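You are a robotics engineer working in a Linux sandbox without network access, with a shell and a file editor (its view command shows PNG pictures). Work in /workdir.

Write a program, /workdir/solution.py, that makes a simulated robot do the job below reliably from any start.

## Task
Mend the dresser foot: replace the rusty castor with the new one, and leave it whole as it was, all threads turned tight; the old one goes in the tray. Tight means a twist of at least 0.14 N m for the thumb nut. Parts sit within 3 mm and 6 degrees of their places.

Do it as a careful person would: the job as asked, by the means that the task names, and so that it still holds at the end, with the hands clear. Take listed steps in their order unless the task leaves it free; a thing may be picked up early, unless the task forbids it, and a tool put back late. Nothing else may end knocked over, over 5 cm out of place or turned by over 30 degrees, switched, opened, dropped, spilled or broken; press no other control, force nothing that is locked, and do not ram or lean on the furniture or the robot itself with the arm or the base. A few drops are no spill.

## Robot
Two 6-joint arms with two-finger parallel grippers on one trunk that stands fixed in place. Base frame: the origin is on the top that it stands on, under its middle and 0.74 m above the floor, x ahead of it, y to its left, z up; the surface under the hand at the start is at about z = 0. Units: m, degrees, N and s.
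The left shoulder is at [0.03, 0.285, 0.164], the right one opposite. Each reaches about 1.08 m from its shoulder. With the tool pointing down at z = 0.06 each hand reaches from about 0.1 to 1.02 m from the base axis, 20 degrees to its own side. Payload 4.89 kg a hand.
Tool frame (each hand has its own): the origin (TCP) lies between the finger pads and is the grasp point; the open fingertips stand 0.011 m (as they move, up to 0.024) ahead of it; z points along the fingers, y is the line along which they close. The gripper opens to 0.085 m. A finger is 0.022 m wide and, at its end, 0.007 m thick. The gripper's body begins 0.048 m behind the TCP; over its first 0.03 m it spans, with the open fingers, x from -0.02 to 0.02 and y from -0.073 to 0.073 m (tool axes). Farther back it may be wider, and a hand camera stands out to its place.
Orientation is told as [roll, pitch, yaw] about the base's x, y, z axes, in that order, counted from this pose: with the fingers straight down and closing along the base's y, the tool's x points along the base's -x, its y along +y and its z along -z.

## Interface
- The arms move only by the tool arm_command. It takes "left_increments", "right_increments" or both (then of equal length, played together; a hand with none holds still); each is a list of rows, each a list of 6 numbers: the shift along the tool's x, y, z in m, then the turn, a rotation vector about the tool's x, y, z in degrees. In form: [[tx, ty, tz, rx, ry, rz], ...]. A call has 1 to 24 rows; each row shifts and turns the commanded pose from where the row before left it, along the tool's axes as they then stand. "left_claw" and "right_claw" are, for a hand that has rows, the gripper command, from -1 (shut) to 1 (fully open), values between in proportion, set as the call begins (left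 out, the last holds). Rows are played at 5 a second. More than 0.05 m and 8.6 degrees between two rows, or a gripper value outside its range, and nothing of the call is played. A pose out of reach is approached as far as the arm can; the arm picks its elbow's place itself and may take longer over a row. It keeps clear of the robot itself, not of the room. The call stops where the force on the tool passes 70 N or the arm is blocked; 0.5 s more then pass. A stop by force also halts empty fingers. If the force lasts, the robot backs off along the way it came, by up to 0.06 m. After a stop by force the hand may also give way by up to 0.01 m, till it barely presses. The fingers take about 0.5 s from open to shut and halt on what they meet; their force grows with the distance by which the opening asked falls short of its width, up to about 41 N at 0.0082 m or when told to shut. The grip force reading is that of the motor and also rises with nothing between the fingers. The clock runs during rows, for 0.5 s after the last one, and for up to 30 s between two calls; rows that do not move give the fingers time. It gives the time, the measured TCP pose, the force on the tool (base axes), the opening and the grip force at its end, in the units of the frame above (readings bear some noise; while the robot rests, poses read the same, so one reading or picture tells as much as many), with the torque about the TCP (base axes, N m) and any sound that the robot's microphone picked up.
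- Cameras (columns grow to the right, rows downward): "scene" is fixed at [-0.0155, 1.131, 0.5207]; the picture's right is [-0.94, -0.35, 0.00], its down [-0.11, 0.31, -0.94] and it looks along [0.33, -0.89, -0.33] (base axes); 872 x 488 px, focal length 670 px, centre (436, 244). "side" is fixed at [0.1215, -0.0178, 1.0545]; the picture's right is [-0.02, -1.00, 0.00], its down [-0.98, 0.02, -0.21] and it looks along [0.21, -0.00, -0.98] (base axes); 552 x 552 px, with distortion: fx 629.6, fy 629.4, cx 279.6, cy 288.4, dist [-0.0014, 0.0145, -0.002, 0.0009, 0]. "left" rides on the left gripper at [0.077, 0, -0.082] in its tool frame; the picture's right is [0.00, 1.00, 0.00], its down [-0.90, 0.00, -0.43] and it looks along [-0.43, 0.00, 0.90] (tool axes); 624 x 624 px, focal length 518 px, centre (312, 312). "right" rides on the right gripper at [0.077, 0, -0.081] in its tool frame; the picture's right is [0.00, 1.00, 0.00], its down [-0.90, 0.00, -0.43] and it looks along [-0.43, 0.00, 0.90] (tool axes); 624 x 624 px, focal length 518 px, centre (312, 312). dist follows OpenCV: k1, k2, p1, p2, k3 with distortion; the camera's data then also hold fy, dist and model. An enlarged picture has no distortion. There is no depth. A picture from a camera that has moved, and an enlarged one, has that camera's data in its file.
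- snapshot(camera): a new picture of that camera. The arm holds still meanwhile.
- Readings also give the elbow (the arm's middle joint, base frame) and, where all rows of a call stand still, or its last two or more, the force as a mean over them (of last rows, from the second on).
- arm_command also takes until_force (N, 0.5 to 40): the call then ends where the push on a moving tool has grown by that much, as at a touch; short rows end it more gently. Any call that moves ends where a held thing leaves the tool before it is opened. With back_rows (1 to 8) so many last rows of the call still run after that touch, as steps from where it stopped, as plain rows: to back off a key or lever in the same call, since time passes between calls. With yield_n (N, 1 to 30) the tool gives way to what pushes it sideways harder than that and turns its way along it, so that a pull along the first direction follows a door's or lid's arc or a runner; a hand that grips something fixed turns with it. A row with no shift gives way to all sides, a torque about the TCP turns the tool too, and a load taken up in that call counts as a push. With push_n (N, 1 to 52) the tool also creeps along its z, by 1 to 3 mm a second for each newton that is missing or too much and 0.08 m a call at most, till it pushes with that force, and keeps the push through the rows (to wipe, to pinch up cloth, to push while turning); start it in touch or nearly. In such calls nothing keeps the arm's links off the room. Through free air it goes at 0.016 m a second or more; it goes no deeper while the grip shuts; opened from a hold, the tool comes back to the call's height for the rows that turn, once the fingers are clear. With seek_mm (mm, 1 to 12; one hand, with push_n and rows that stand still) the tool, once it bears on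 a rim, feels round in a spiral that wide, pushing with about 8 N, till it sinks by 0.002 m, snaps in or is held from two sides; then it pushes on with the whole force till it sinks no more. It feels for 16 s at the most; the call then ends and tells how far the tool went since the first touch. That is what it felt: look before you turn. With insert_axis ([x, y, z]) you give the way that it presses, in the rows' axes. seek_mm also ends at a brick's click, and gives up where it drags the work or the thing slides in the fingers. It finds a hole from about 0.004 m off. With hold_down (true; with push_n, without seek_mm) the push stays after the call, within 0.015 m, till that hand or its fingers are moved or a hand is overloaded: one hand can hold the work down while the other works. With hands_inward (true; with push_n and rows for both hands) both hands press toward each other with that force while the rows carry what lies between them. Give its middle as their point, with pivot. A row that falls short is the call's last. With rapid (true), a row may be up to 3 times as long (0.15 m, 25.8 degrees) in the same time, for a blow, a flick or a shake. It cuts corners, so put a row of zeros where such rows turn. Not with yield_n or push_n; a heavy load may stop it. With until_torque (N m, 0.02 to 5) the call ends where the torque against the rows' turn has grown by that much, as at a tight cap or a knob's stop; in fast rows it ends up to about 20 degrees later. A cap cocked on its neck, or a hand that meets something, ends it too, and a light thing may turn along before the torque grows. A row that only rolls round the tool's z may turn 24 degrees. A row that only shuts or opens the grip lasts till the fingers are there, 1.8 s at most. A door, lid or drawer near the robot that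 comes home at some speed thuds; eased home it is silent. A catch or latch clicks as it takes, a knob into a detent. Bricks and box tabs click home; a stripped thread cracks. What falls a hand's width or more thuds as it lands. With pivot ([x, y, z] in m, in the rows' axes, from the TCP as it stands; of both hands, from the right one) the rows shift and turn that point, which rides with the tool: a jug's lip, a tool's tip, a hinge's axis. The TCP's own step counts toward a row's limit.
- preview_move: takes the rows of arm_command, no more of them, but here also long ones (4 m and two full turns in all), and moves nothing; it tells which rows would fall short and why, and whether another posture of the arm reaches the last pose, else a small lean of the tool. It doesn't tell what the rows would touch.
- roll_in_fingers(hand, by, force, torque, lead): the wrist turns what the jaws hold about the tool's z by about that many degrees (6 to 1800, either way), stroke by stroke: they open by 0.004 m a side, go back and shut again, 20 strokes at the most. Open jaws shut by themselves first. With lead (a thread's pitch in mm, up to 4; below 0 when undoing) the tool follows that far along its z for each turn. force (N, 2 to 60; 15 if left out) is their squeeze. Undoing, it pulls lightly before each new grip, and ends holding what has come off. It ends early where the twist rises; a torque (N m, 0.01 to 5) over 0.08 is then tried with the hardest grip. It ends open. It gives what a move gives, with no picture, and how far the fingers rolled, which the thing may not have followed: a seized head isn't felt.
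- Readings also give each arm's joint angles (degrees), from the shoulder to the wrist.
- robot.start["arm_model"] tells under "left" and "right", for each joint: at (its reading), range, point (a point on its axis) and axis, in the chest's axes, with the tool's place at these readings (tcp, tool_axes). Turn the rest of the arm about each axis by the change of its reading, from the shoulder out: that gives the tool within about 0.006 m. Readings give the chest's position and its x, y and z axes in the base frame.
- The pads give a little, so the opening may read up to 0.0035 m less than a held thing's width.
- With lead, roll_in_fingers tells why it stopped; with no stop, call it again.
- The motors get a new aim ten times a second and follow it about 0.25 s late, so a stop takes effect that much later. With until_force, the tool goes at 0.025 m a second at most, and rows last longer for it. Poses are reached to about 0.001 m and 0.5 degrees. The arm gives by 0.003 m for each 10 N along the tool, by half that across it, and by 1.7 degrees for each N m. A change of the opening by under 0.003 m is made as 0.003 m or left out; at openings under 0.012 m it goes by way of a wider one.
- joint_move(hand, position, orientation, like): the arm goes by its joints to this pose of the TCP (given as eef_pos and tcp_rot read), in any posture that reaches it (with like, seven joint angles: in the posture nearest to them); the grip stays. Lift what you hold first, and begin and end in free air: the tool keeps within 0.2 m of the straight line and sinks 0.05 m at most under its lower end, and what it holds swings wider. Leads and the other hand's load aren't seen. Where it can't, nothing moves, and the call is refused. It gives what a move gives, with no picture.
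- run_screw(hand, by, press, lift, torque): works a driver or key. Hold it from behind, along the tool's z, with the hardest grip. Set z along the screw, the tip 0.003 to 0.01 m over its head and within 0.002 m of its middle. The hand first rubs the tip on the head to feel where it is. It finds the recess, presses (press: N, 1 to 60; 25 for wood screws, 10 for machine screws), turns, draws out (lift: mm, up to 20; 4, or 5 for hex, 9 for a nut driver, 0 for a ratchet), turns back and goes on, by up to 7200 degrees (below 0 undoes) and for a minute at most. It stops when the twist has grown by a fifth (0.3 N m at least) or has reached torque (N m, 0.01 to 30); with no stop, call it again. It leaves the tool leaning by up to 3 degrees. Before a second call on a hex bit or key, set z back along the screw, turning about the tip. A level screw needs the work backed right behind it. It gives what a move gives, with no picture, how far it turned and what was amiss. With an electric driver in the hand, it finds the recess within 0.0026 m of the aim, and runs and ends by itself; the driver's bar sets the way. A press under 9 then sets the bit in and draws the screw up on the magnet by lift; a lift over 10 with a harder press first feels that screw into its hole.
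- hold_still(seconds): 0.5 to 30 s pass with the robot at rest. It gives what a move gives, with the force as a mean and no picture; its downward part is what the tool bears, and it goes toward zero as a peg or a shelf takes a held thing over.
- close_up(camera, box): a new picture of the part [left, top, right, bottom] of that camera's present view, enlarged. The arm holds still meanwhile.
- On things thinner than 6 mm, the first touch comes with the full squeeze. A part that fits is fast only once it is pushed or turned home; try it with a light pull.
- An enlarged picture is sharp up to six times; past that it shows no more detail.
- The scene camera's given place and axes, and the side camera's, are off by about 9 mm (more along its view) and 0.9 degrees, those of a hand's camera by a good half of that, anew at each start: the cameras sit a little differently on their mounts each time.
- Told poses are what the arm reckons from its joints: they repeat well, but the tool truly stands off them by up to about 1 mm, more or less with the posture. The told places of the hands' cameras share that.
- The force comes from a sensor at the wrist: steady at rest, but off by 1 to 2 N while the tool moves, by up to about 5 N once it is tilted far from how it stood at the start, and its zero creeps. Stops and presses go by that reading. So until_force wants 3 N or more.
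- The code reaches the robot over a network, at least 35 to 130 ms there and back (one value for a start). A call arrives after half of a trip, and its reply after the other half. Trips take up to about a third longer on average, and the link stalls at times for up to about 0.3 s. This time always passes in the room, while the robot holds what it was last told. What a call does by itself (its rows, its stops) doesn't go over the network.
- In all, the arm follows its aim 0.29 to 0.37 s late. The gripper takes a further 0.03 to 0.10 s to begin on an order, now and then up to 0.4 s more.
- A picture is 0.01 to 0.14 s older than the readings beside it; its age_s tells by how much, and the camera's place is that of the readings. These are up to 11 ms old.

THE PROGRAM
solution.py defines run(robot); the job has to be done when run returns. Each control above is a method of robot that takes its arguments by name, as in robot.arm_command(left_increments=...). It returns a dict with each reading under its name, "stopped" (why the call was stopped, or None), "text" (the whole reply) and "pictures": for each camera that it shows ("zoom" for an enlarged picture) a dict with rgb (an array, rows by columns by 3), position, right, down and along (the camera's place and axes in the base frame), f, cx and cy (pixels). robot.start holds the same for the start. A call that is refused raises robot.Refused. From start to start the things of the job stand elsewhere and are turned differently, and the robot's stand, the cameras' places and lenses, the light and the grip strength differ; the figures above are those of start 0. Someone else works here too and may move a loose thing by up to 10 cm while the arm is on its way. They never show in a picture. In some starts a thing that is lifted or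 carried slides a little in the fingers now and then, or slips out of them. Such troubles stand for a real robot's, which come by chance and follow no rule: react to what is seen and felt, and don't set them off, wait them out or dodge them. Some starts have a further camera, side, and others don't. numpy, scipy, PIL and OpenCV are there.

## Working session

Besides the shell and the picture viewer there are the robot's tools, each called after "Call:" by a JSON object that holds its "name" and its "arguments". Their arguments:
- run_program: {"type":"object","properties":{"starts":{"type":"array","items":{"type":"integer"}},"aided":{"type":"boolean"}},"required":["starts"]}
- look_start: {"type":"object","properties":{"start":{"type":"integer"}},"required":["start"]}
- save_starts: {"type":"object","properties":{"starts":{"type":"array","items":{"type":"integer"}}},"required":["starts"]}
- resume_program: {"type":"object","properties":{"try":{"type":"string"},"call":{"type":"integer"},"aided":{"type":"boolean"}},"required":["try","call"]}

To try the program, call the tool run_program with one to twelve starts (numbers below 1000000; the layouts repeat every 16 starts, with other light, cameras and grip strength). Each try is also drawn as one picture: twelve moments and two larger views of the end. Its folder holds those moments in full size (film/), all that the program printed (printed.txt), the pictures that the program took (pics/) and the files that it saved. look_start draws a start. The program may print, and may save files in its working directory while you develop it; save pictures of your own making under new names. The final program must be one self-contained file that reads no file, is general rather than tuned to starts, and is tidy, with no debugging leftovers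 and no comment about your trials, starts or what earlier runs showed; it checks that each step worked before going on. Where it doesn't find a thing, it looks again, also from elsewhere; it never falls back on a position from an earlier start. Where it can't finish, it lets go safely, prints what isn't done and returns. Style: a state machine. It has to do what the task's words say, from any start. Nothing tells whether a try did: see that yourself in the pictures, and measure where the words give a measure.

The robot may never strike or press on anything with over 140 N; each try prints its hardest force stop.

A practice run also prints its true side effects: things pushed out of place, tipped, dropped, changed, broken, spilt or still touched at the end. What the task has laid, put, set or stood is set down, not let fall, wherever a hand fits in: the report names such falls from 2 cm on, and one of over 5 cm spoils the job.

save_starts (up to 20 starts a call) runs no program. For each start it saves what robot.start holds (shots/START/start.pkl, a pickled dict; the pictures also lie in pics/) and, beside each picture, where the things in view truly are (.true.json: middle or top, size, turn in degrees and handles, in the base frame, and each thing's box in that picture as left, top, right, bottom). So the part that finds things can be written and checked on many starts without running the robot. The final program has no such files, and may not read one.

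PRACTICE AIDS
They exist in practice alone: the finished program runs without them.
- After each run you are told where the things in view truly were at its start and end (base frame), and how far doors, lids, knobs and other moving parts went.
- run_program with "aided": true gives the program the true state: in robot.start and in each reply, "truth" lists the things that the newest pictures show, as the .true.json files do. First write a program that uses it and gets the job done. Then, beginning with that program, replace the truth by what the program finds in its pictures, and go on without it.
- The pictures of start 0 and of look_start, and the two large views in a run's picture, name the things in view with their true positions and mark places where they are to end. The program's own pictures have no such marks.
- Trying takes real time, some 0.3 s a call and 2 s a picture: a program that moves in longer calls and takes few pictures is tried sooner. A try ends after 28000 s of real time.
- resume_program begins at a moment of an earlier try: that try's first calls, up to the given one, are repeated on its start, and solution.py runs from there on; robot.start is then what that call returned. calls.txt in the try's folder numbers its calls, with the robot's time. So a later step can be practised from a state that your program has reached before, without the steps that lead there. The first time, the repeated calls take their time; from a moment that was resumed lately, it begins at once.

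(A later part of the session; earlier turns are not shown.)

View /workdir/runs/013_start0/film.png

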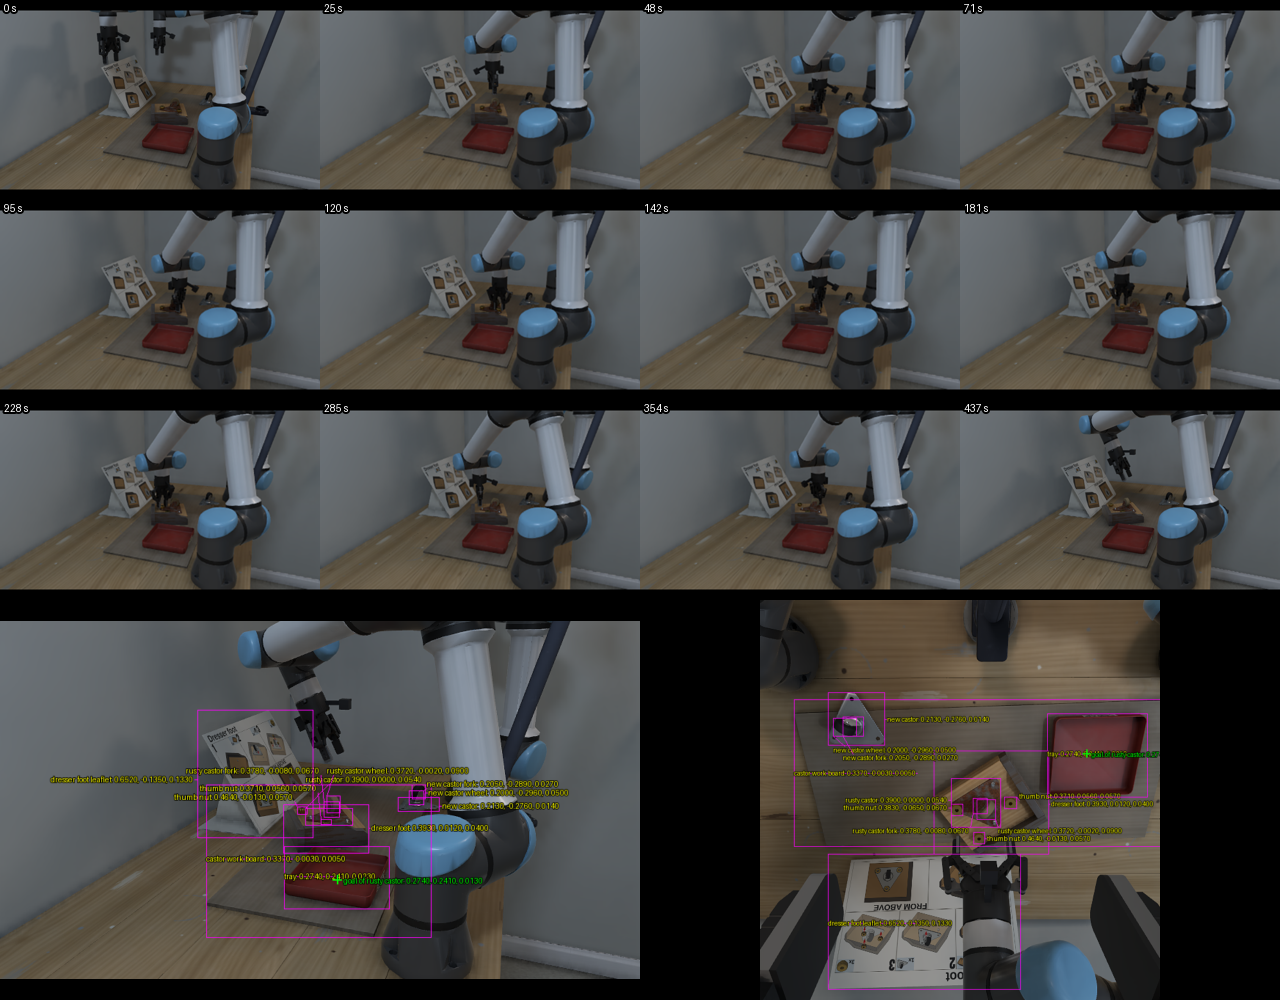

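```bash
cd /workdir && grep -v TRUTH runs/013_start0/log.txt | awk '/^#21[0-9] /,/^#232/' | cut -c1-230; grep -h PULL runs/013_start[349]/log.txt | tr '\n' ';' | sed 's/\([0-9]\.[0-9][0-9]\)[0-9]*/\1/g'
```

```text
#210 t369.7 L5r {'left_claw': -0.247} [0.3315, -0.0685, 0.087] [-0.2, -0.2, -130.2] F [0.4, -0.1, -0.2] T [0.0, 0.04, 0.0] g 0.0321 0.1 
#211 t371.7 L5r {'left_claw': -0.718} [0.3315, -0.0685, 0.0876] [-0.2, 0.0, -36.3] F [-0.2, -0.3, 0.3] T [0.05, -0.08, -0.03] g 0.0231 41.4 
#212 t373.6 L5r {'left_claw': -0.247} [0.3314, -0.0686, 0.0871] [-0.2, 0.0, -130.1] F [0.7, -0.6, 0.0] T [0.08, 0.09, 0.01] g 0.0321 0.1 
#213 t375.5 L5r {'left_claw': -0.718} [0.3314, -0.0684, 0.0875] [-0.2, -0.1, -36.5] F [-0.1, -0.3, 0.2] T [0.03, -0.07, -0.01] g 0.0231 40.6 
#214 t377.6 L5r {'left_claw': -0.247} [0.3314, -0.0686, 0.0873] [-0.3, -0.1, -130.3] F [0.4, -0.1, 0.3] T [0.0, 0.04, 0.01] g 0.0321 0.1 
#215 t379.5 L5r {'left_claw': -0.718} [0.3315, -0.0685, 0.0877] [-0.3, 0.1, -36.2] F [0.4, -0.1, 0.0] T [0.01, 0.0, -0.02] g 0.0231 40.9 
#216 t381.4 L5r {'left_claw': -0.247} [0.3314, -0.0685, 0.0872] [-0.2, -0.2, -130.2] F [0.5, 0.1, 0.2] T [-0.02, 0.06, 0.01] g 0.0321 0.1 
#217 t383.3 L5r {'left_claw': -0.718} [0.3314, -0.0684, 0.088] [-0.2, 0.3, -36.3] F [-1.6, 3.0, 1.0] T [0.06, 0.05, -0.01] g 0.0231 40.9 
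#218 t385.7 L5r {'left_claw': -0.247} [0.3315, -0.0685, 0.0879] [-0.4, -0.2, -130.4] F [0.1, -0.2, 0.3] T [0.02, 0.0, 0.01] g 0.0321 0.1 
#219 t387.6 L5r {'left_claw': -0.718} [0.3316, -0.0682, 0.0884] [-0.3, 0.0, -36.3] F [-0.2, 0.0, 0.2] T [0.0, -0.04, -0.02] g 0.0231 40.9 
#220 t389.5 L5r {'left_claw': -0.247} [0.3314, -0.0684, 0.0894] [-0.2, -0.3, -130.3] F [0.1, 0.3, 0.5] T [-0.06, 0.01, 0.01] g 0.0321 0.0 
#221 t392.0 L8r {'left_claw': -0.718} [0.3312, -0.0682, 0.0899] [-0.2, 0.3, -36.4] F [-1.2, 1.68, -1.8] T [0.12, 0.06, -0.02] g 0.0231 40.3 
PULL 5.55 -2.3
#222 t394.1 L6r {'left_claw': -0.247} [0.3317, -0.0682, 0.0897] [-0.3, -0.1, -130.1] F [0.1, 0.0, -0.4] T [0.0, 0.0, 0.02] g 0.0321 0.2 
#223 t396.7 L8r {'left_claw': -0.718} [0.3314, -0.0685, 0.0899] [-0.3, 0.2, -35.9] F [-1.2, 2.66, -1.58] T [-0.02, -0.05, -0.01] g 0.0231 41.0 
PULL 5.811111111111111 -1.1800000000000002
#224 snapshot 
CARRY YAW -100.0 0.011099230495457177
#225 t397.7 L1r  [0.3333, -0.0683, 0.0954] [-0.6, 0.2, -36.1] F [0.6, 0.9, -10.1] T [-0.12, 0.08, 0.03] g 0.0231 40.9 
#226 t400.1 L8r  [0.333, -0.0689, 0.096] [0.1, 0.3, -99.9] F [-0.3, -0.8, -8.4] T [-0.02, 0.01, 0.04] g 0.0231 40.6 
#227 t401.4 L3r  [0.3831, -0.0646, 0.0999] [0.0, 0.4, -99.9] F [-0.3, -1.7, -8.4] T [-0.1, 0.0, 0.05] g 0.0231 40.7 
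#228 snapshot 
#229 t403.0 L6r {'until_force': 4.0} [0.3829, -0.065, 0.0904] [0.3, 0.6, -100.0] F [0.6, -0.5, -7.8] T [-0.05, 0.04, 0.01] g 0.0231 41.2 stopped in row 5 (left hand): FORCE
#230 t404.5 L3r {'left_claw': -0.153} [0.383, -0.0645, 0.0903] [0.3, 0.6, -100.0] F [0.31, -0.5, -1.29] T [0.06, 0.02, 0.03] g 0.036 0.0 
#231 t405.4 L1r  [0.3828, -0.0644, 0.104] [-0.1, 0.3, -100.0] F [-0.6, -0.5, -0.4] T [0.06, -0.09, 0.01] g 0.036 0.1 
#232 snapshot 
PULL 5.55 -5.49;PULL 5.81 -5.44;PULL 6.07 -5.51;PULL 6.33 -0.73;PULL 5.31 -3.29;PULL 5.63 -3.78;PULL 5.96 -0.53;PULL 5.55 -5.09;PULL 5.81 -4.84;PULL 6.07 -4.89;PULL 6.33 -0.35;PULL -4.76;PULL 0.32;PULL 0.06;PULL 0.37;PULL -2.12;PULL 0.26;PULL 5.55 -3.93;PULL 5.81 -3.92;PULL 6.07 -6.29;PULL 6.33 -0.72;PULL 5.54 -3.86;PULL 5.86 -5.74;PULL 6.18 -0.75;PULL 5.55 -5.14;PULL 5.81 -3.86;PULL 6.07 -4.64;PULL 6.33 -0.92;PULL -5.35;PULL -2.03;PULL -2.92;PULL -2.81;PULL -2.97;PULL -2.71;PULL -8.53;PULL -2.64;PULL -0.61;PULL -0.41;PULL 0.06;PULL -2.33;PULL -8.77;PULL -2.91;PULL -2.91;PULL -2.62;PULL -5.52;PULL -2.82;PULL 5.55 -6.36;PULL 5.81 -5.52;PULL 6.07 -5.64;PULL 6.33 -0.63;PULL 5.31 -5.69;PULL 5.63 -4.68;PULL 5.96 -4.14;PULL 6.29 -0.45;PULL 5.55 -5.59;PULL 5.81 -6.15;PULL 6.07 -5.53;PULL 6.33 -0.26;PULL -5.5;PULL -1.84;PULL -2.2;PULL -2.7;PULL -2.95;PULL -2.73;PULL -8.73;PULL -2.43;PULL -2.61;PULL -1.91;PULL -1.69;PULL -1.19;PULL -6.0;PULL -3.28;PULL -2.79;PULL -2.95;PULL -2.61;PULL -5.84;
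```

```bash
cd /workdir && grep -v -E '^#|TRUTH|SECTOR|PULL' runs/013_start4/log.txt | sed 's/\([0-9]\.[0-9]\{4\}\)[0-9]*/\1/g' | cut -c1-200
```

```text
SURVEY [-0.0016  0.0021 -0.0083  0.1387 -0.4189  0.5037] [0.3822 0.1122 0.049 ] 9.9452 0.0003 15 -171.0 0.7000
HOVER [0.3463 0.1551 0.067 ] [0.3462 0.1549 0.067 ]
GRIPVIEW [0.3463 0.1547 0.067 ]
CARRY YAW -70.0 0.0114
LAID [0.4018 0.1745 0.064 ] [0.4019 0.1743 0.064 ]
HOVER [0.4374 0.1219 0.067 ] [0.437  0.1222 0.067 ]
YAWTEST -228.0 [0.4367 0.1221 0.067 ]
YAWTEST 42.0 [0.4371 0.1221 0.067 ]
YAWTEST -48.0 [0.437  0.1218 0.067 ]
GRIPVIEW [0.4371 0.1219 0.067 ]
CARRY YAW 14.0 0.0114
LAID [0.4578 0.0747 0.064 ] [0.4575 0.0746 0.064 ]
HOVER [0.363  0.0596 0.067 ] [0.3627 0.059  0.067 ]
GRIPVIEW [0.3627 0.059  0.067 ]
CARRY YAW -112.0 0.0113
LAID [0.4128 0.0536 0.064 ] [0.4122 0.0533 0.064 ]
FOOT 0.8500 [-0.002 -0.002  0.   ] 0.0 0.3176 [-0.0016 -0.0013  0.    ] 0.3333
OLD [0.268  0.3602 0.037 ] -168.0 0.5467 12.0 15 12.0
MARK NEW
FOOT 0.8502 [-0.002 -0.002  0.   ] 0.0 0.4086 [-0.0019 -0.0011  0.    ] 0.3418
STUDS [array([-0.0018, -0.0005,  0.    ]), array([-0.0013, -0.0014,  0.    ]), array([-0.0011, -0.0008,  0.    ])]
NEW 0.9134 0.9165 0.8592 [ 0.2161 -0.1394  0.0124] 8.3469 -171.0 0.7685
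GRASP 9.0 0 10.5982
HELD 0.66 0.92 [-6.7993  0.0226 44.7779] [-0.1508  0.3249 -0.7602] [ 0.0009 -0.0001  0.003 ]
HELD 0.62 0.94 [-6.8342 -0.1558 44.7824] [-0.7053 -0.1986 -0.8816] [ 0.0013 -0.0004  0.0024]
STUDS [None, array([-0.0016, -0.0012,  0.    ]), array([-0.0015, -0.0001,  0.    ])]
ALIGN [0.0374 0.0067 0.0134] 0.4854
HELD 0.64 0.93 [-7.1969 -0.0504 44.8247] [-0.0494  0.2912 -0.6278] [0.0004 0.0002 0.0029]
ALIGN [ 0.0004  0.0002 -0.0001] -0.1696
HELD 0.66 0.92 [-7.1164  0.1685 45.0054] [-0.0722  0.2924 -0.5738] [0.0003 0.0003 0.0032]
ALIGN [0.0003 0.0003 0.0002] -0.1728
HELD 0.66 0.92 [-6.9718 -0.1252 44.7547] [-0.4732 -0.0756 -0.6671] [ 0.0008 -0.0009  0.0033]
ALIGN [ 0.0008 -0.0009  0.0003] 0.3308
HELD 0.64 0.94 [-6.8107 -0.2992 45.0044] [-0.4937  0.2502 -0.5758] [0.0002 0.0001 0.003 ]
SEAT True 0.0004
FOOT 0.8675 [-0.0005 -0.0005  0.    ] 0.0 0.4034 [-0.0002 -0.0002  0.    ] 0.1010
SEATED -169.5 0.7366 [0.0002 0.     0.0013] [0.3963 1.4751 0.5653] 0.7956
MARK NUTS
CARRY YAW 70.0 0.0109
HOVER [0.4122 0.0533 0.064 ] [0.4125 0.0532 0.064 ]
NUT HELD [-0.9717  0.2684 13.6035] [-0.5756  0.2317 13.6021]
NUT NOW [ 0.0003 -0.      0.    ] STUD [ 0.0001 -0.0008  0.    ]
TOUCH 0.0750 [0.0003 0.     0.0131]
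IN 0.26 top 0.0763 0.8803
IN 0.52 top 0.0733 0.9051
IN 0.78 top 0.0738 0.8644
IN 1.04 top 0.0741 0.8547
IN 1.31 top 0.0736 0.8632
IN 1.57 top 0.0731 0.8879
IN 2.35 top 0.0718 0.8034
IN 3.39 top 0.0710 0.8620
IN 4.44 top 0.0691 0.9043
IN 5.48 top 0.0676 0.8803
IN 5.92 top 0.0671 0.7155
CARRY YAW -168.0 0.0115
HOVER [0.4575 0.0746 0.064 ] [0.4557 0.0717 0.064 ]
NUT HELD [-0.0049 -0.1509 14.2002] [ 0.0579 -0.5729 14.1999]
NUT NOW [ 0.0002 -0.0003  0.    ] STUD None
TOUCH 0.0764 [-0.0011 -0.0002  0.0145]
IN 0.32 top 0.0730 0.6864
IN 0.64 top 0.0741 0.8196
IN 0.97 top 0.0740 0.5555
IN 1.29 top 0.0737 0.8442
IN 1.61 top 0.0735 0.8632
IN 1.93 top 0.0729 0.8278
IN 2.9 top 0.0716 0.8205
IN 4.19 top 0.0699 0.8290
IN 5.48 top 0.0679 0.6779
IN 6.23 top 0.0670 0.8677
CARRY YAW 90.0 0.0114
HOVER [0.4019 0.1743 0.064 ] [0.3999 0.1731 0.064 ]
NUT HELD [ 0.1769 -0.1103 14.1   ] [ 0.0438 -0.171  14.1   ]
NUT NOW [-0.0005  0.0003  0.    ] STUD None
TOUCH 0.0751 [-0.     -0.0003  0.0131]
IN 0.26 top 0.0741 0.8534
IN 0.52 top 0.0739 0.8305
IN 0.78 top 0.0735 0.7881
IN 1.04 top 0.0733 0.7731
IN 1.31 top 0.0729 0.8220
IN 1.57 top 0.0725 0.8547
IN 2.35 top 0.0720 0.8119
IN 3.39 top 0.0705 0.8559
IN 4.44 top 0.0695 0.7711
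IN 5.48 top 0.0674 0.7672
IN 5.88 top 0.0668 0.8290
FOOT 0.8622 [-0.002  -0.0005  0.    ] 0.0 0.2957 [-0.0015  0.      0.    ] -0.1223
```

```bash
cd /workdir && grep -v TRUTH runs/013_start3/log.txt | tail -32 | cut -c1-300; grep TRUTH runs/013_start3/log.txt | tail -3 | cut -c1-700; ls runs/013_start3/pics | tail -8
```

```text
#399 t671.8 L3r  [0.3302, -0.1661, 0.0792] [0.1, 0.0, -81.8] F [0.0, -0.3, 0.4] T [0.03, 0.06, 0.37] g 0.0243 34.9 
#400 t673.1 L3r  [0.3302, -0.1661, 0.0791] [0.0, 0.0, -84.6] F [-0.1, -0.2, 0.5] T [0.03, 0.05, 0.31] g 0.0249 35.1 
#401 t674.5 L3r  [0.3302, -0.1661, 0.0791] [0.0, -0.1, -87.5] F [0.1, 0.0, 0.0] T [0.03, 0.11, 0.29] g 0.0249 35.2 
#402 t675.8 L3r  [0.3302, -0.1661, 0.0791] [0.0, -0.1, -90.4] F [0.0, -0.2, 0.5] T [0.07, 0.05, 0.21] g 0.0249 34.8 
#403 t677.1 L3r  [0.3302, -0.1661, 0.0791] [-0.1, -0.1, -93.5] F [0.5, 0.1, 0.0] T [-0.01, 0.07, 0.17] g 0.0249 34.6 
#404 t678.5 L3r  [0.3302, -0.1661, 0.0791] [-0.1, -0.1, -96.8] F [0.1, -0.2, 0.2] T [0.04, 0.05, 0.13] g 0.0249 35.6 
#405 t679.8 L3r  [0.3302, -0.1661, 0.079] [0.1, 0.1, -99.9] F [0.1, -0.1, 0.0] T [0.0, 0.03, 0.07] g 0.0249 33.9 
#406 t681.1 L3r  [0.3302, -0.166, 0.0791] [0.1, 0.0, -102.6] F [0.1, 0.1, 0.3] T [0.01, 0.04, 0.05] g 0.0243 34.9 
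#407 t682.5 L3r  [0.3302, -0.166, 0.0791] [0.1, 0.0, -105.5] F [0.2, -0.2, 0.2] T [0.03, 0.07, 0.01] g 0.024 35.1 
#408 t683.8 L3r  [0.3302, -0.166, 0.0791] [0.1, 0.0, -108.4] F [0.3, -0.1, 0.4] T [0.03, 0.07, -0.04] g 0.024 34.5 
#409 t685.1 L3r  [0.3302, -0.166, 0.0791] [0.1, 0.0, -111.4] F [0.2, 0.1, 0.4] T [0.0, 0.04, -0.01] g 0.0237 35.0 
#410 t686.4 L3r  [0.3302, -0.166, 0.0791] [0.1, 0.0, -113.8] F [0.4, -0.3, 0.3] T [0.06, 0.07, 0.26] g 0.0231 34.4 
#411 t687.8 L3r  [0.3302, -0.166, 0.0791] [0.1, 0.0, -116.3] F [0.0, 0.2, 0.5] T [0.02, 0.08, 0.48] g 0.0231 35.4 
#412 t689.1 L3r  [0.3302, -0.1659, 0.0791] [0.0, 0.0, -119.2] F [0.0, 0.0, 0.1] T [0.03, 0.04, 0.45] g 0.0237 35.0 
#413 t690.8 L5r  [0.3302, -0.1659, 0.0791] [0.1, 0.0, -119.3] F [-0.16, -0.26, 0.05] T [0.08, 0.0, 0.42] g 0.024 34.9 
#414 t692.4 L3r {'left_claw': -0.153} [0.3302, -0.1659, 0.0791] [0.1, 0.0, -120.3] F [0.15, -0.31, 0.18] T [0.05, 0.05, -0.02] g 0.0357 0.2 
#415 snapshot 
CARRY YAW -166.0 0.011544201699794672
#416 t693.8 L2r  [0.3303, -0.166, 0.1554] [0.1, 0.0, -120.3] F [0.2, -0.2, -0.2] T [0.05, 0.05, -0.06] g 0.0357 0.1 
#417 t695.7 L6r {'left_claw': -0.153} [0.4266, -0.152, 0.1553] [-0.1, 0.1, -165.7] F [-0.3, 0.1, -0.2] T [-0.02, -0.03, -0.01] g 0.0357 0.0 
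#418 t696.9 L2r  [0.4265, -0.1515, 0.104] [-0.1, 0.0, -165.7] F [0.3, 0.0, 0.3] T [0.01, 0.05, -0.01] g 0.0357 0.0 
#419 snapshot 
HOVER [ 0.4268 -0.1518  0.064 ] [ 0.4249 -0.1529  0.064 ]
#420 t697.9 L1r  [0.4249, -0.1526, 0.091] [-0.1, 0.0, -165.7] F [0.6, -0.3, 0.6] T [0.06, 0.09, -0.03] g 0.0357 0.0 
#421 t698.8 L1r  [0.4251, -0.1526, 0.0912] [-0.1, 0.1, -165.7] F [0.6, -0.2, 0.7] T [0.04, 0.09, -0.03] g 0.0357 0.0 
#422 t699.8 L1r  [0.4251, -0.1526, 0.0912] [-0.1, 0.0, -165.7] F [0.7, -0.4, 0.9] T [0.08, 0.11, -0.03] g 0.0357 0.1 
#423 t701.1 L3r {'until_force': 5.0} [0.425, -0.1538, 0.0775] [0.4, 0.1, -165.7] F [0.3, 0.3, 0.6] T [-0.03, 0.08, -0.02] g 0.0357 0.0 
#424 t702.6 L3r {'left_claw': -0.718} [0.4249, -0.1538, 0.0776] [0.4, 0.1, -165.7] F [0.1, 0.01, 0.94] T [0.01, 0.02, -0.03] g 0.0231 35.0 
#425 snapshot 
NUT HELD [ 0.3461 -0.1401 13.6   ] [ 0.2345 -0.9391 13.5942]
#426 t703.7 L1r  [0.4248, -0.1532, 0.0973] [0.4, 0.1, -165.7] F [0.3, -0.5, -0.9] T [0.07, 0.05, -0.02] g 0.0231 35.3 
#427 t705.0 L3r  [0.3916, -0.1076, 0.098] [0.1, 0.1, -165.7] F [0.5, -0.6, 0.0] T [0.09, 0.08, -0.02] g 0.0117 0.0 stopped in row 3 (left hand): the held thing left the tool; the commanded pose is now the measured one
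   TRUTH [('dresser foot', [0.373, -0.101, 0.04], -81.0, 0), ('new castor', [0.365, -0.112, 0.054], -81.0, 0), ('nut', [0.425, -0.153, 0.057], -135.0, 0), ('nut', [0.372, -0.052, 0.057], -92.0, 0), ('nut', [0.33, -0.166, 0.06], -91.0, 0), ('rusty castor', [0.28, 0.151, 0.018], -81.0, 0), ('new fork', [0.35, -0.114, 0.067], -5.4, ''), ('rusty fork', [0.265, 0.149, 0.031], 1.8, ''), ('tray', [0.268, 0.149, 0.023], -88.0, 0)]
   TRUTH [('dresser foot', [0.373, -0.101, 0.04], -81.0, 0), ('new castor', [0.365, -0.112, 0.054], -81.0, 0), ('nut', [0.425, -0.153, 0.057], -135.0, 0), ('nut', [0.372, -0.052, 0.057], -92.0, 0), ('nut', [0.33, -0.166, 0.06], -91.0, 0), ('rusty castor', [0.28, 0.151, 0.018], -81.0, 0), ('new fork', [0.35, -0.114, 0.067], -5.4, ''), ('rusty fork', [0.265, 0.149, 0.031], 1.8, ''), ('tray', [0.268, 0.149, 0.023], -88.0, 0)]
   TRUTH [('dresser foot', [0.373, -0.101, 0.04], -81.0, 0), ('new castor', [0.365, -0.112, 0.054], -81.0, 0), ('nut', [0.426, -0.154, 0.057], -145.0, 1), ('nut', [0.372, -0.052, 0.057], -92.0, 0), ('nut', [0.33, -0.166, 0.06], -91.0, 0), ('rusty castor', [0.28, 0.151, 0.018], -81.0, 0), ('new fork', [0.35, -0.114, 0.067], -5.4, ''), ('rusty fork', [0.265, 0.149, 0.031], 1.8, ''), ('tray', [0.268, 0.149, 0.023], -88.0, 0)]
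434_left.json
434_left.png
466_left.json
466_left.png
470_left.json
470_left.png
477_left.json
477_left.png
```

```bash
cd /workdir && for s in 4 9; do grep -v TRUTH runs/013_start$s/log.txt | awk '/^IN (5\.[6-9]|6)/{print prev2; print prev; print; f=1; next} f&&/CARRY|FOOT/{f=0; print "--"} f{print} {prev2=prev; prev=$0}' | sed -E 's/\[0\.[0-9]+, -?0\.[0-9]+, (0\.[0-9]+)\]/z\1/; s/stopped in row/ST/; s/\(left hand\)//' | cut -c1-190; done | head -90
```

```text
#385 t626.9 L15r {'until_torque': 0.1, 'left_claw': -0.718} z0.0807 [0.3, 0.1, -110.6] F [-0.5, -0.9, 0.2] T [0.16, -0.05, -0.1] g 0.0232 37.9 ST 11 : the torque grew by the amount asked; th
#386 snapshot 
IN 5.92 top 0.06713677505282764 0.7155172413793104
#387 t628.4 L3r  z0.0807 [0.3, 0.1, -110.3] F [-0.29, -0.69, -0.28] T [0.1, -0.05, -0.1] g 0.0232 37.7 
#388 t630.1 L4r {'left_claw': -0.247} z0.0806 [0.3, -0.4, -47.4] F [-0.8, -0.2, -0.3] T [0.02, -0.1, 0.01] g 0.0323 0.2 
#389 t631.6 L3r {'left_claw': -0.718} z0.0807 [0.3, -0.4, -47.5] F [-0.27, 0.32, 0.17] T [0.04, -0.07, -0.01] g 0.0247 38.3 
#390 t633.0 L3r  z0.0807 [0.3, -0.5, -50.1] F [-0.2, -0.4, -0.1] T [0.05, 0.0, 0.15] g 0.0247 38.2 
#391 t634.3 L3r  z0.0807 [0.3, -0.2, -53.0] F [-0.4, -0.9, -0.2] T [0.09, -0.03, 0.18] g 0.0247 38.1 
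#392 t635.6 L3r  z0.0807 [0.3, -0.2, -55.8] F [-0.1, -0.2, -0.5] T [0.01, 0.02, 0.16] g 0.0247 37.8 
#393 t637.0 L3r  z0.0806 [0.3, -0.2, -58.9] F [-0.2, -0.6, -0.3] T [0.07, -0.01, 0.13] g 0.0247 37.8 
#394 t638.3 L3r  z0.0806 [0.3, -0.2, -61.9] F [-0.9, 0.1, -0.2] T [-0.04, -0.1, 0.08] g 0.0243 37.2 
#395 t639.7 L3r  z0.0806 [0.2, -0.3, -64.9] F [-0.4, -0.3, -0.5] T [0.03, -0.03, 0.0] g 0.0239 37.3 
#396 t641.0 L3r  z0.0806 [0.2, -0.3, -67.9] F [-0.1, 0.0, 0.1] T [0.0, 0.02, -0.08] g 0.0236 37.4 
#397 t642.3 L3r  z0.0806 [0.2, -0.3, -70.5] F [-0.1, -0.1, -0.1] T [0.0, 0.0, 0.04] g 0.0232 38.1 
#398 t643.6 L3r  z0.0806 [0.2, -0.3, -73.1] F [0.2, -0.4, -0.5] T [0.02, 0.04, 0.19] g 0.0232 37.8 
#399 t645.0 L3r  z0.0806 [0.2, -0.3, -76.2] F [-0.3, -0.1, -0.4] T [-0.02, 0.0, 0.21] g 0.0232 37.4 
#400 t646.3 L3r  z0.0806 [0.1, -0.3, -79.0] F [-0.4, -0.1, 0.1] T [0.0, 0.0, 0.25] g 0.0232 37.8 
#401 t647.6 L3r  z0.0806 [0.1, -0.3, -81.7] F [-0.2, 0.1, -0.3] T [-0.04, 0.02, 0.26] g 0.0232 37.4 
#402 t649.0 L3r  z0.0806 [0.2, -0.4, -84.7] F [-0.6, 0.0, -0.5] T [0.0, -0.07, 0.25] g 0.0232 37.4 
#403 t650.3 L3r  z0.0806 [0.1, -0.1, -87.2] F [-0.6, -0.2, -0.7] T [0.02, -0.05, 0.48] g 0.0232 37.4 
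#404 t651.6 L3r  z0.0806 [0.1, -0.1, -89.8] F [-0.4, -0.3, -0.6] T [0.02, 0.02, 0.56] g 0.0236 37.5 
#405 t653.0 L3r  z0.0805 [0.1, -0.2, -93.1] F [-0.6, -0.3, -0.4] T [0.03, -0.01, 0.5] g 0.0239 37.6 
#406 t654.3 L3r  z0.0805 [0.0, -0.2, -95.9] F [-1.0, -0.1, 0.0] T [0.0, -0.08, 0.45] g 0.0243 37.8 
#407 t655.6 L3r  z0.0805 [0.0, -0.2, -98.9] F [-0.6, -0.1, 0.1] T [0.0, -0.07, 0.36] g 0.0247 38.4 
#408 t656.9 L3r  z0.0805 [0.2, 0.1, -102.1] F [-0.4, 0.4, -0.3] T [-0.05, -0.02, 0.34] g 0.0247 37.5 
#409 t658.2 L3r  z0.0806 [0.1, 0.1, -104.8] F [-0.7, -0.2, -0.3] T [0.03, -0.08, 0.31] g 0.0247 38.0 
#410 t659.6 L3r  z0.0806 [0.1, 0.1, -108.0] F [-0.4, -0.3, -0.2] T [0.04, -0.05, 0.26] g 0.0247 37.9 
#411 t660.9 L3r  z0.0806 [0.1, 0.0, -111.0] F [0.0, -0.2, -0.5] T [0.02, 0.01, 0.19] g 0.0247 37.7 
#412 t662.2 L3r  z0.0806 [0.1, 0.0, -113.8] F [-0.3, -0.4, -0.5] T [0.05, -0.03, 0.14] g 0.0247 38.2 
#413 t663.6 L3r  z0.0806 [0.1, 0.0, -117.0] F [-0.2, -0.2, -0.7] T [0.01, -0.02, 0.1] g 0.0243 37.7 
#414 t664.9 L3r  z0.0806 [0.1, 0.0, -119.9] F [-0.4, -0.3, -0.5] T [0.05, -0.04, 0.07] g 0.0243 38.1 
#415 t666.6 L5r  z0.0806 [0.3, 0.1, -119.9] F [-0.45, -0.13, -0.59] T [0.0, -0.1, 0.02] g 0.0243 38.0 
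#416 t668.2 L3r {'left_claw': -0.153} z0.0806 [0.3, 0.1, -119.9] F [-0.33, -0.23, -0.71] T [0.02, -0.04, 0.01] g 0.0365 0.1 
#417 snapshot 
--
#495 t810.6 L18r {'until_torque': 0.1, 'left_claw': -0.718} z0.0831 [0.1, -0.1, 30.2] F [-0.2, -0.3, 0.0] T [0.07, -0.05, -0.13] g 0.0247 37.6 ST 8 : the torque grew by the amount asked; the
#496 snapshot 
IN 6.23 top 0.06707614177606126 0.8677685950413223
#497 t812.0 L3r  z0.0831 [0.1, -0.1, 30.3] F [-0.29, -0.29, -0.07] T [0.03, -0.05, -0.12] g 0.0247 37.4 
#498 t813.4 L3r {'left_claw': -0.247} z0.083 [0.1, 0.0, 68.3] F [-0.1, -0.1, -0.1] T [0.01, -0.01, 0.0] g 0.0315 0.1 
#499 t814.9 L3r {'left_claw': -0.718} z0.0831 [0.1, -0.1, 68.3] F [-0.32, -0.13, 0.05] T [0.02, -0.03, 0.0] g 0.0247 37.8 
#500 t816.2 L3r  z0.083 [0.1, -0.1, 65.8] F [-0.5, -0.2, -0.2] T [0.02, -0.06, 0.18] g 0.0247 37.5 
#501 t817.5 L3r  z0.083 [0.1, 0.0, 63.0] F [-0.6, -0.2, -0.3] T [0.02, -0.07, 0.19] g 0.0247 38.0 
#502 t818.9 L3r  z0.083 [0.1, 0.0, 60.2] F [-0.7, -0.5, -0.2] T [0.06, -0.08, 0.18] g 0.0247 37.6 
#503 t820.2 L3r  z0.083 [0.1, 0.0, 57.2] F [-0.6, 0.1, -0.5] T [-0.03, -0.09, 0.16] g 0.0247 37.9 
#504 t821.5 L3r  z0.083 [0.1, -0.1, 54.1] F [-0.4, 0.1, -0.6] T [0.0, -0.07, 0.11] g 0.0247 38.0 
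#505 t822.8 L3r  z0.083 [0.1, -0.1, 51.2] F [-0.3, -0.2, -0.2] T [0.03, -0.05, 0.06] g 0.0243 37.7 
#506 t824.2 L3r  z0.083 [0.1, -0.1, 48.1] F [-0.5, -0.1, 0.1] T [0.02, -0.06, 0.02] g 0.0239 38.0 
#507 t825.5 L3r  z0.083 [0.1, 0.0, 45.0] F [-0.4, -0.2, 0.0] T [0.04, -0.04, -0.09] g 0.0236 37.7 
#508 t826.8 L3r  z0.083 [0.1, 0.0, 42.3] F [0.1, -0.1, -0.2] T [0.02, 0.03, 0.06] g 0.0232 37.7 
#509 t828.1 L3r  z0.083 [0.1, 0.0, 39.6] F [0.0, 0.4, 0.2] T [-0.06, -0.01, 0.23] g 0.0232 37.6 
#510 t829.4 L3r  z0.083 [0.0, -0.1, 37.0] F [-0.2, 0.0, 0.1] T [-0.02, -0.03, 0.26] g 0.0232 37.5 
#511 t831.1 L5r  z0.083 [0.1, -0.1, 37.0] F [-0.23, 0.16, 0.13] T [-0.06, -0.02, 0.22] g 0.0232 37.8 
#512 t832.7 L3r {'left_claw': -0.153} z0.0829 [0.1, -0.1, 36.5] F [-0.31, 0.2, -0.06] T [-0.03, 0.0, 0.01] g 0.0365 0.0 
#513 snapshot 
--
#598 t972.7 L15r {'until_torque': 0.1, 'left_claw': -0.718} z0.0826 [0.2, -0.2, -66.0] F [-0.4, 0.1, 0.4] T [-0.01, -0.03, -0.13] g 0.0232 37.8 ST 9 : the torque grew by the amount asked; th
#599 snapshot 
IN 5.88 top 0.06689886640973726 0.8290598290598291
#600 t974.2 L3r  z0.0826 [0.2, -0.1, -65.5] F [-0.2, 0.22, 0.48] T [0.01, -0.04, -0.13] g 0.0232 37.5 
#601 t975.9 L4r {'left_claw': -0.247} z0.0825 [0.2, -0.2, -17.2] F [-0.3, 0.1, -0.1] T [-0.03, -0.02, 0.01] g 0.0323 0.0 
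#602 t977.4 L3r {'left_claw': -0.718} z0.0826 [0.2, -0.2, -17.4] F [0.2, 1.46, 0.46] T [0.04, 0.01, -0.1] g 0.0236 37.6 
#603 t978.7 L3r  z0.0826 [0.2, -0.2, -19.8] F [-0.3, 0.1, -0.4] T [-0.04, -0.02, 0.13] g 0.0232 38.0 
#604 t980.0 L3r  z0.0826 [0.2, -0.2, -22.7] F [-0.6, -0.5, 0.5] T [0.03, -0.06, 0.16] g 0.0232 37.2 
#605 t981.4 L3r  z0.0826 [0.2, -0.2, -25.5] F [-1.0, -0.2, 0.0] T [-0.02, -0.11, 0.18] g 0.0232 38.0 
#606 t982.7 L3r  z0.0825 [0.1, -0.2, -28.5] F [-0.8, 0.0, 0.6] T [-0.05, -0.08, 0.21] g 0.0232 37.7 
#607 t984.0 L3r  z0.0825 [0.1, -0.2, -31.3] F [-1.0, -0.3, 0.1] T [0.01, -0.09, 0.23] g 0.0232 38.3 
#608 t985.5 L3r  z0.0825 [0.1, -0.2, -34.3] F [-0.6, -0.4, -0.1] T [0.01, -0.05, 0.26] g 0.0232 37.7 
#609 t986.8 L3r  z0.0825 [0.1, -0.2, -37.0] F [-0.1, -0.6, -0.1] T [0.04, 0.03, 0.24] g 0.0232 37.5 
#610 t988.2 L3r  z0.0825 [0.1, -0.3, -39.5] F [-0.8, -0.6, 0.5] T [0.02, -0.07, 0.48] g 0.0232 37.9 
#611 t989.9 L5r  z0.0825 [0.1, -0.3, -39.6] F [-0.89, -0.57, 0.42] T [0.01, -0.05, 0.4] g 0.0232 37.7 
#612 t991.5 L3r {'left_claw': -0.153} z0.0825 [0.1, -0.3, -40.6] F [-0.81, -0.17, 0.15] T [0.0, -0.07, 0.0] g 0.0365 0.0 
#613 snapshot 
#614 t992.6 L2r  z0.1551 [0.1, -0.4, -40.6] F [-0.5, -0.1, -0.3] T [0.01, -0.05, 0.01] g 0.0365 0.1 
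#615 t994.8 L7r {'left_claw': 1.0} z0.2216 [0.1, 25.7, 0.3] F [-1.9, 0.5, 1.3] T [-0.07, -0.31, -0.02] g 0.0851 0.0 
#616 snapshot 
--
#373 t611.1 L15r {'until_torque': 0.1, 'left_claw': -0.718} z0.0817 [0.0, 0.2, -114.4] F [-0.1, 1.3, -0.1] T [-0.14, 0.01, -0.12] g 0.0232 41.7 ST 9 : the torque grew by the amount asked; th
#374 snapshot 
IN 5.87 top 0.06683353517647136 0.7777777777777778
#375 t612.5 L3r  z0.0817 [0.0, 0.2, -114.2] F [0.3, 1.31, -0.11] T [-0.17, -0.02, -0.11] g 0.0232 41.7 
#376 t613.9 L3r {'left_claw': -0.247} z0.0816 [0.1, 0.1, -69.4] F [-0.1, 0.7, -0.2] T [-0.09, -0.02, 0.01] g 0.032 0.1 
#377 t615.4 L3r {'left_claw': -0.718} z0.0817 [0.2, 0.1, -69.4] F [1.66, 1.09, 0.35] T [-0.01, -0.06, 0.01] g 0.0232 41.7 
#378 t616.6 L3r  z0.0817 [0.1, 0.1, -72.0] F [-0.1, 0.8, 0.1] T [-0.11, -0.05, 0.16] g 0.0232 42.2 
#379 t617.9 L3r  z0.0817 [0.1, 0.1, -75.1] F [0.0, 0.3, 0.0] T [-0.05, 0.01, 0.19] g 0.0232 41.6 
#380 t619.2 L3r  z0.0817 [0.1, 0.1, -78.0] F [-0.3, 0.4, -0.4] T [-0.06, -0.02, 0.22] g 0.0232 41.5 
#381 t620.4 L3r  z0.0817 [0.1, 0.1, -80.7] F [0.1, 0.4, 0.2] T [-0.05, 0.03, 0.25] g 0.0232 42.0 
#382 t621.7 L3r  z0.0817 [0.1, 0.1, -83.4] F [-0.3, 0.4, 0.0] T [-0.07, -0.02, 0.25] g 0.0232 41.3 
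#383 t623.0 L3r  z0.0817 [0.1, 0.1, -86.4] F [0.2, 0.3, -0.1] T [-0.05, 0.04, 0.21] g 0.0232 41.7 
#384 t624.2 L3r  z0.0817 [0.1, 0.1, -88.9] F [-0.4, 0.6, -0.1] T [-0.1, -0.04, 0.44] g 0.0232 41.8 
```

```bash
cd /workdir && ls runs/013_start3/film | tail -5; ls runs/013_start3; tail -3 runs/013_start3/calls.txt | cut -c1-300; cat runs/013_start3/printed.txt | tail -3 | cut -c1-200
```

```text
07_298s.png
08_410s.png
09_567s.png
10_631s.png
11_705s.png
calls.txt
film
film.png
log.txt
pics
printed.txt
solution.py
425 702.7 s snapshot
426 703.7 s arm_command
427 705.0 s arm_command
  File "solution.py", line 468, in move
    raise Trouble(self.reading['stopped'])
<run_path>.Trouble: stopped in row 3 (left hand): the held thing left the tool; the commanded pose is now the measured one
```

View /workdir/runs/013_start3/film.png

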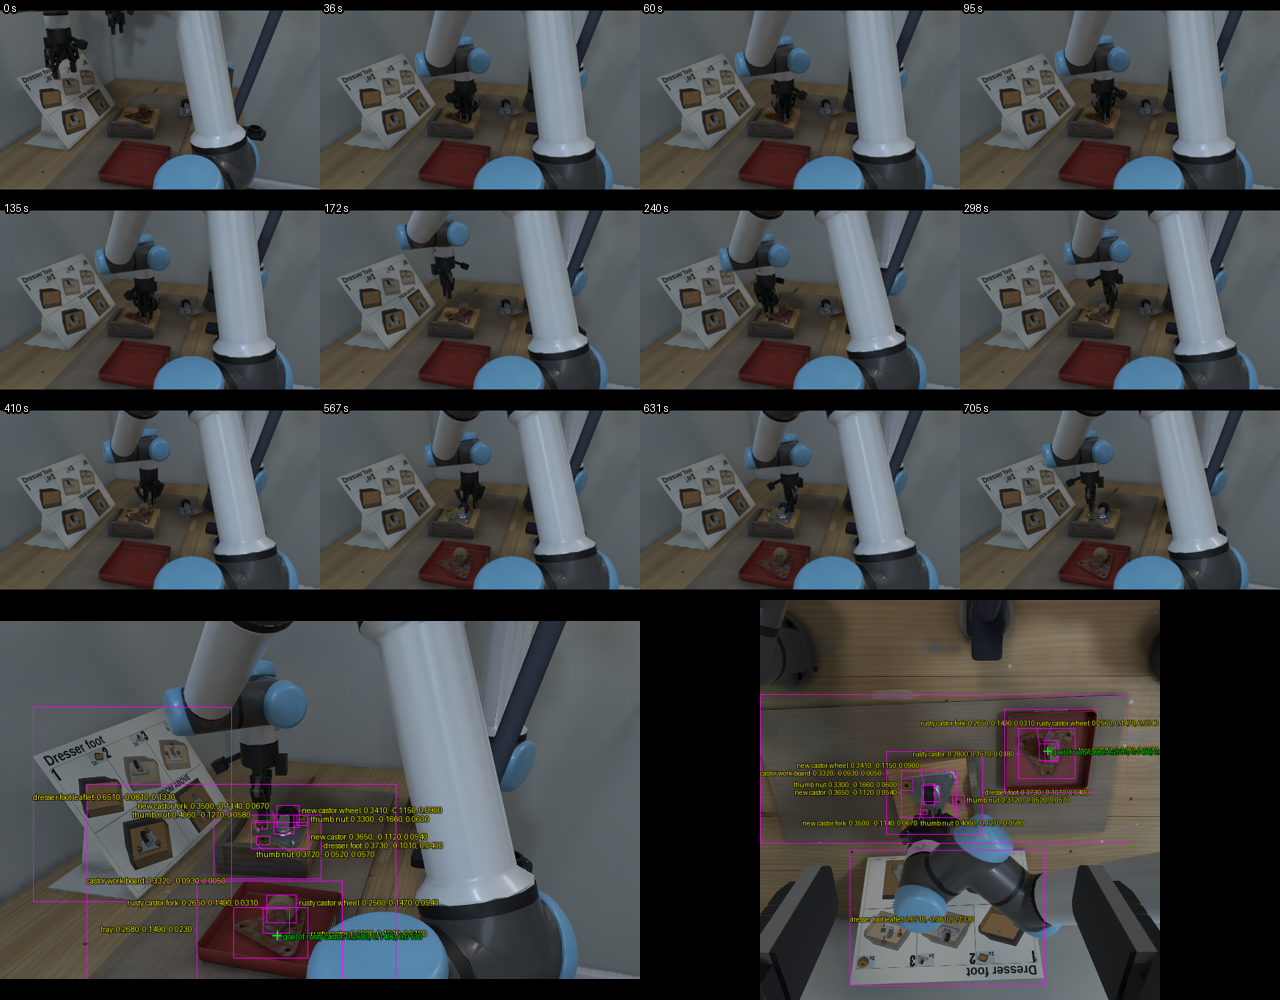

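```bash
cd /workdir && cat dev/mm.py; ls runs/013_start4/pics/*.png | xargs -n1 basename | tr '\n' ' '; grep -c snapshot runs/013_start4/log.txt; grep -n -E 'snapshot|MARK|OLD|NUT NOW|LAID' runs/013_start4/log.txt | cut -d: -f2 | cut -c1-12 | tr '\n' ' '
```

```text
import sys,cv2,numpy as np
out=sys.argv[1]; cols=int(sys.argv[2]); sz=int(sys.argv[3]); fs=sys.argv[4:]
ims=[]
for f in fs:
    im=cv2.imread(f); h,w=im.shape[:2]; k=sz/max(h,w)
    im=cv2.resize(im,None,fx=k,fy=k,interpolation=cv2.INTER_AREA if k<1 else cv2.INTER_CUBIC)
    g=min(3,225/np.percentile(im,99.5)); im=np.clip(im*g,0,255).astype(np.uint8)
    c=np.zeros((sz,sz,3),np.uint8); c[:im.shape[0],:im.shape[1]]=im[:sz,:sz]
    cv2.putText(c,f.split('/')[-1][:-4],(4,16),0,0.5,(0,255,255),1); ims.append(c)
while len(ims)%cols: ims.append(ims[0]*0)
cv2.imwrite(out,np.vstack([np.hstack(ims[i:i+cols]) for i in range(0,len(ims),cols)]))
000_left.png 000_right.png 000_scene.png 000_side.png 010_left.png 012_left.png 014_left.png 017_left.png 020_left.png 022_left.png 026_left.png 029_left.png 102_left.png 107_left.png 111_left.png 116_left.png 121_left.png 127_left.png 131_left.png 136_left.png 189_left.png 194_left.png 198_left.png 203_left.png 208_left.png 270_left.png 274_left.png 278_left.png 281_left.png 283_left.png 290_left.png 294_left.png 296_left.png 298_left.png 303_left.png 305_left.png 307_left.png 309_left.png 314_left.png 317_left.png 319_left.png 322_left.png 326_left.png 330_left.png 334_left.png 338_left.png 342_left.png 346_left.png 349_left.png 355_left.png 358_left.png 362_left.png 366_left.png 371_left.png 376_left.png 381_left.png 387_left.png 392_left.png 401_left.png 411_left.png 421_left.png 430_left.png 436_left.png 468_left.png 472_left.png 476_left.png 479_left.png 485_left.png 488_left.png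 494_left.png 499_left.png 504_left.png 509_left.png 514_left.png 524_left.png 533_left.png 543_left.png 550_left.png 568_left.png 572_left.png 578_left.png 581_left.png 585_left.png 588_left.png 594_left.png 599_left.png 604_left.png 609_left.png 614_left.png 623_left.png 633_left.png 642_left.png 652_left.png 657_left.png 671_left.png 674_left.png 92
#8 snapshot  #10 snapshot #12 snapshot #14 snapshot #16 snapshot #18 snapshot #21 snapshot #24 snapshot #80 snapshot #84 snapshot #88 snapshot LAID [0.4018 #92 snapshot #96 snapshot #101 snapsho #105 snapsho #109 snapsho #155 snapsho #159 snapsho #163 snapsho LAID [0.4578 #167 snapsho #172 snapsho #228 snapsho #232 snapsho #236 snapsho LAID [0.4128 #239 snapsho #241 snapsho OLD [0.268   #248 snapsho #251 snapsho #253 snapsho #255 snapsho #260 snapsho MARK NEW #262 snapsho #264 snapsho #266 snapsho #270 snapsho #273 snapsho #275 snapsho #278 snapsho #282 snapsho #286 snapsho #290 snapsho #294 snapsho #297 snapsho #301 snapsho MARK NUTS #304 snapsho #310 snapsho #313 snapsho NUT NOW [ 0. #317 snapsho #320 snapsho #325 snapsho #330 snapsho #335 snapsho #340 snapsho #345 snapsho #354 snapsho #363 snapsho #372 snapsho #381 snapsho #386 snapsho #417 snapsho #421 snapsho #425 snapsho #428 snapsho NUT NOW [ 0. #434 snapsho #437 snapsho #442 snapsho #447 snapsho #452 snapsho #457 snapsho #462 snapsho #471 snapsho #480 snapsho #489 snapsho #496 snapsho #513 snapsho #517 snapsho #523 snapsho #526 snapsho NUT NOW [-0. #530 snapsho #533 snapsho #538 snapsho #543 snapsho #548 snapsho #553 snapsho #558 snapsho #567 snapsho #576 snapsho #585 snapsho #594 snapsho #599 snapsho #613 snapsho #616 snapsho 
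```

```bash
cd /workdir && P=runs/013_start4/pics; python3 dev/mm.py /tmp/a.png 4 380 $P/29[068]_left.png $P/303_left.png $P/32[26]_left.png $P/34[269]_left.png $P/362_left.png $P/479_left.png $P/581_left.png
```

```text
(no output)
```

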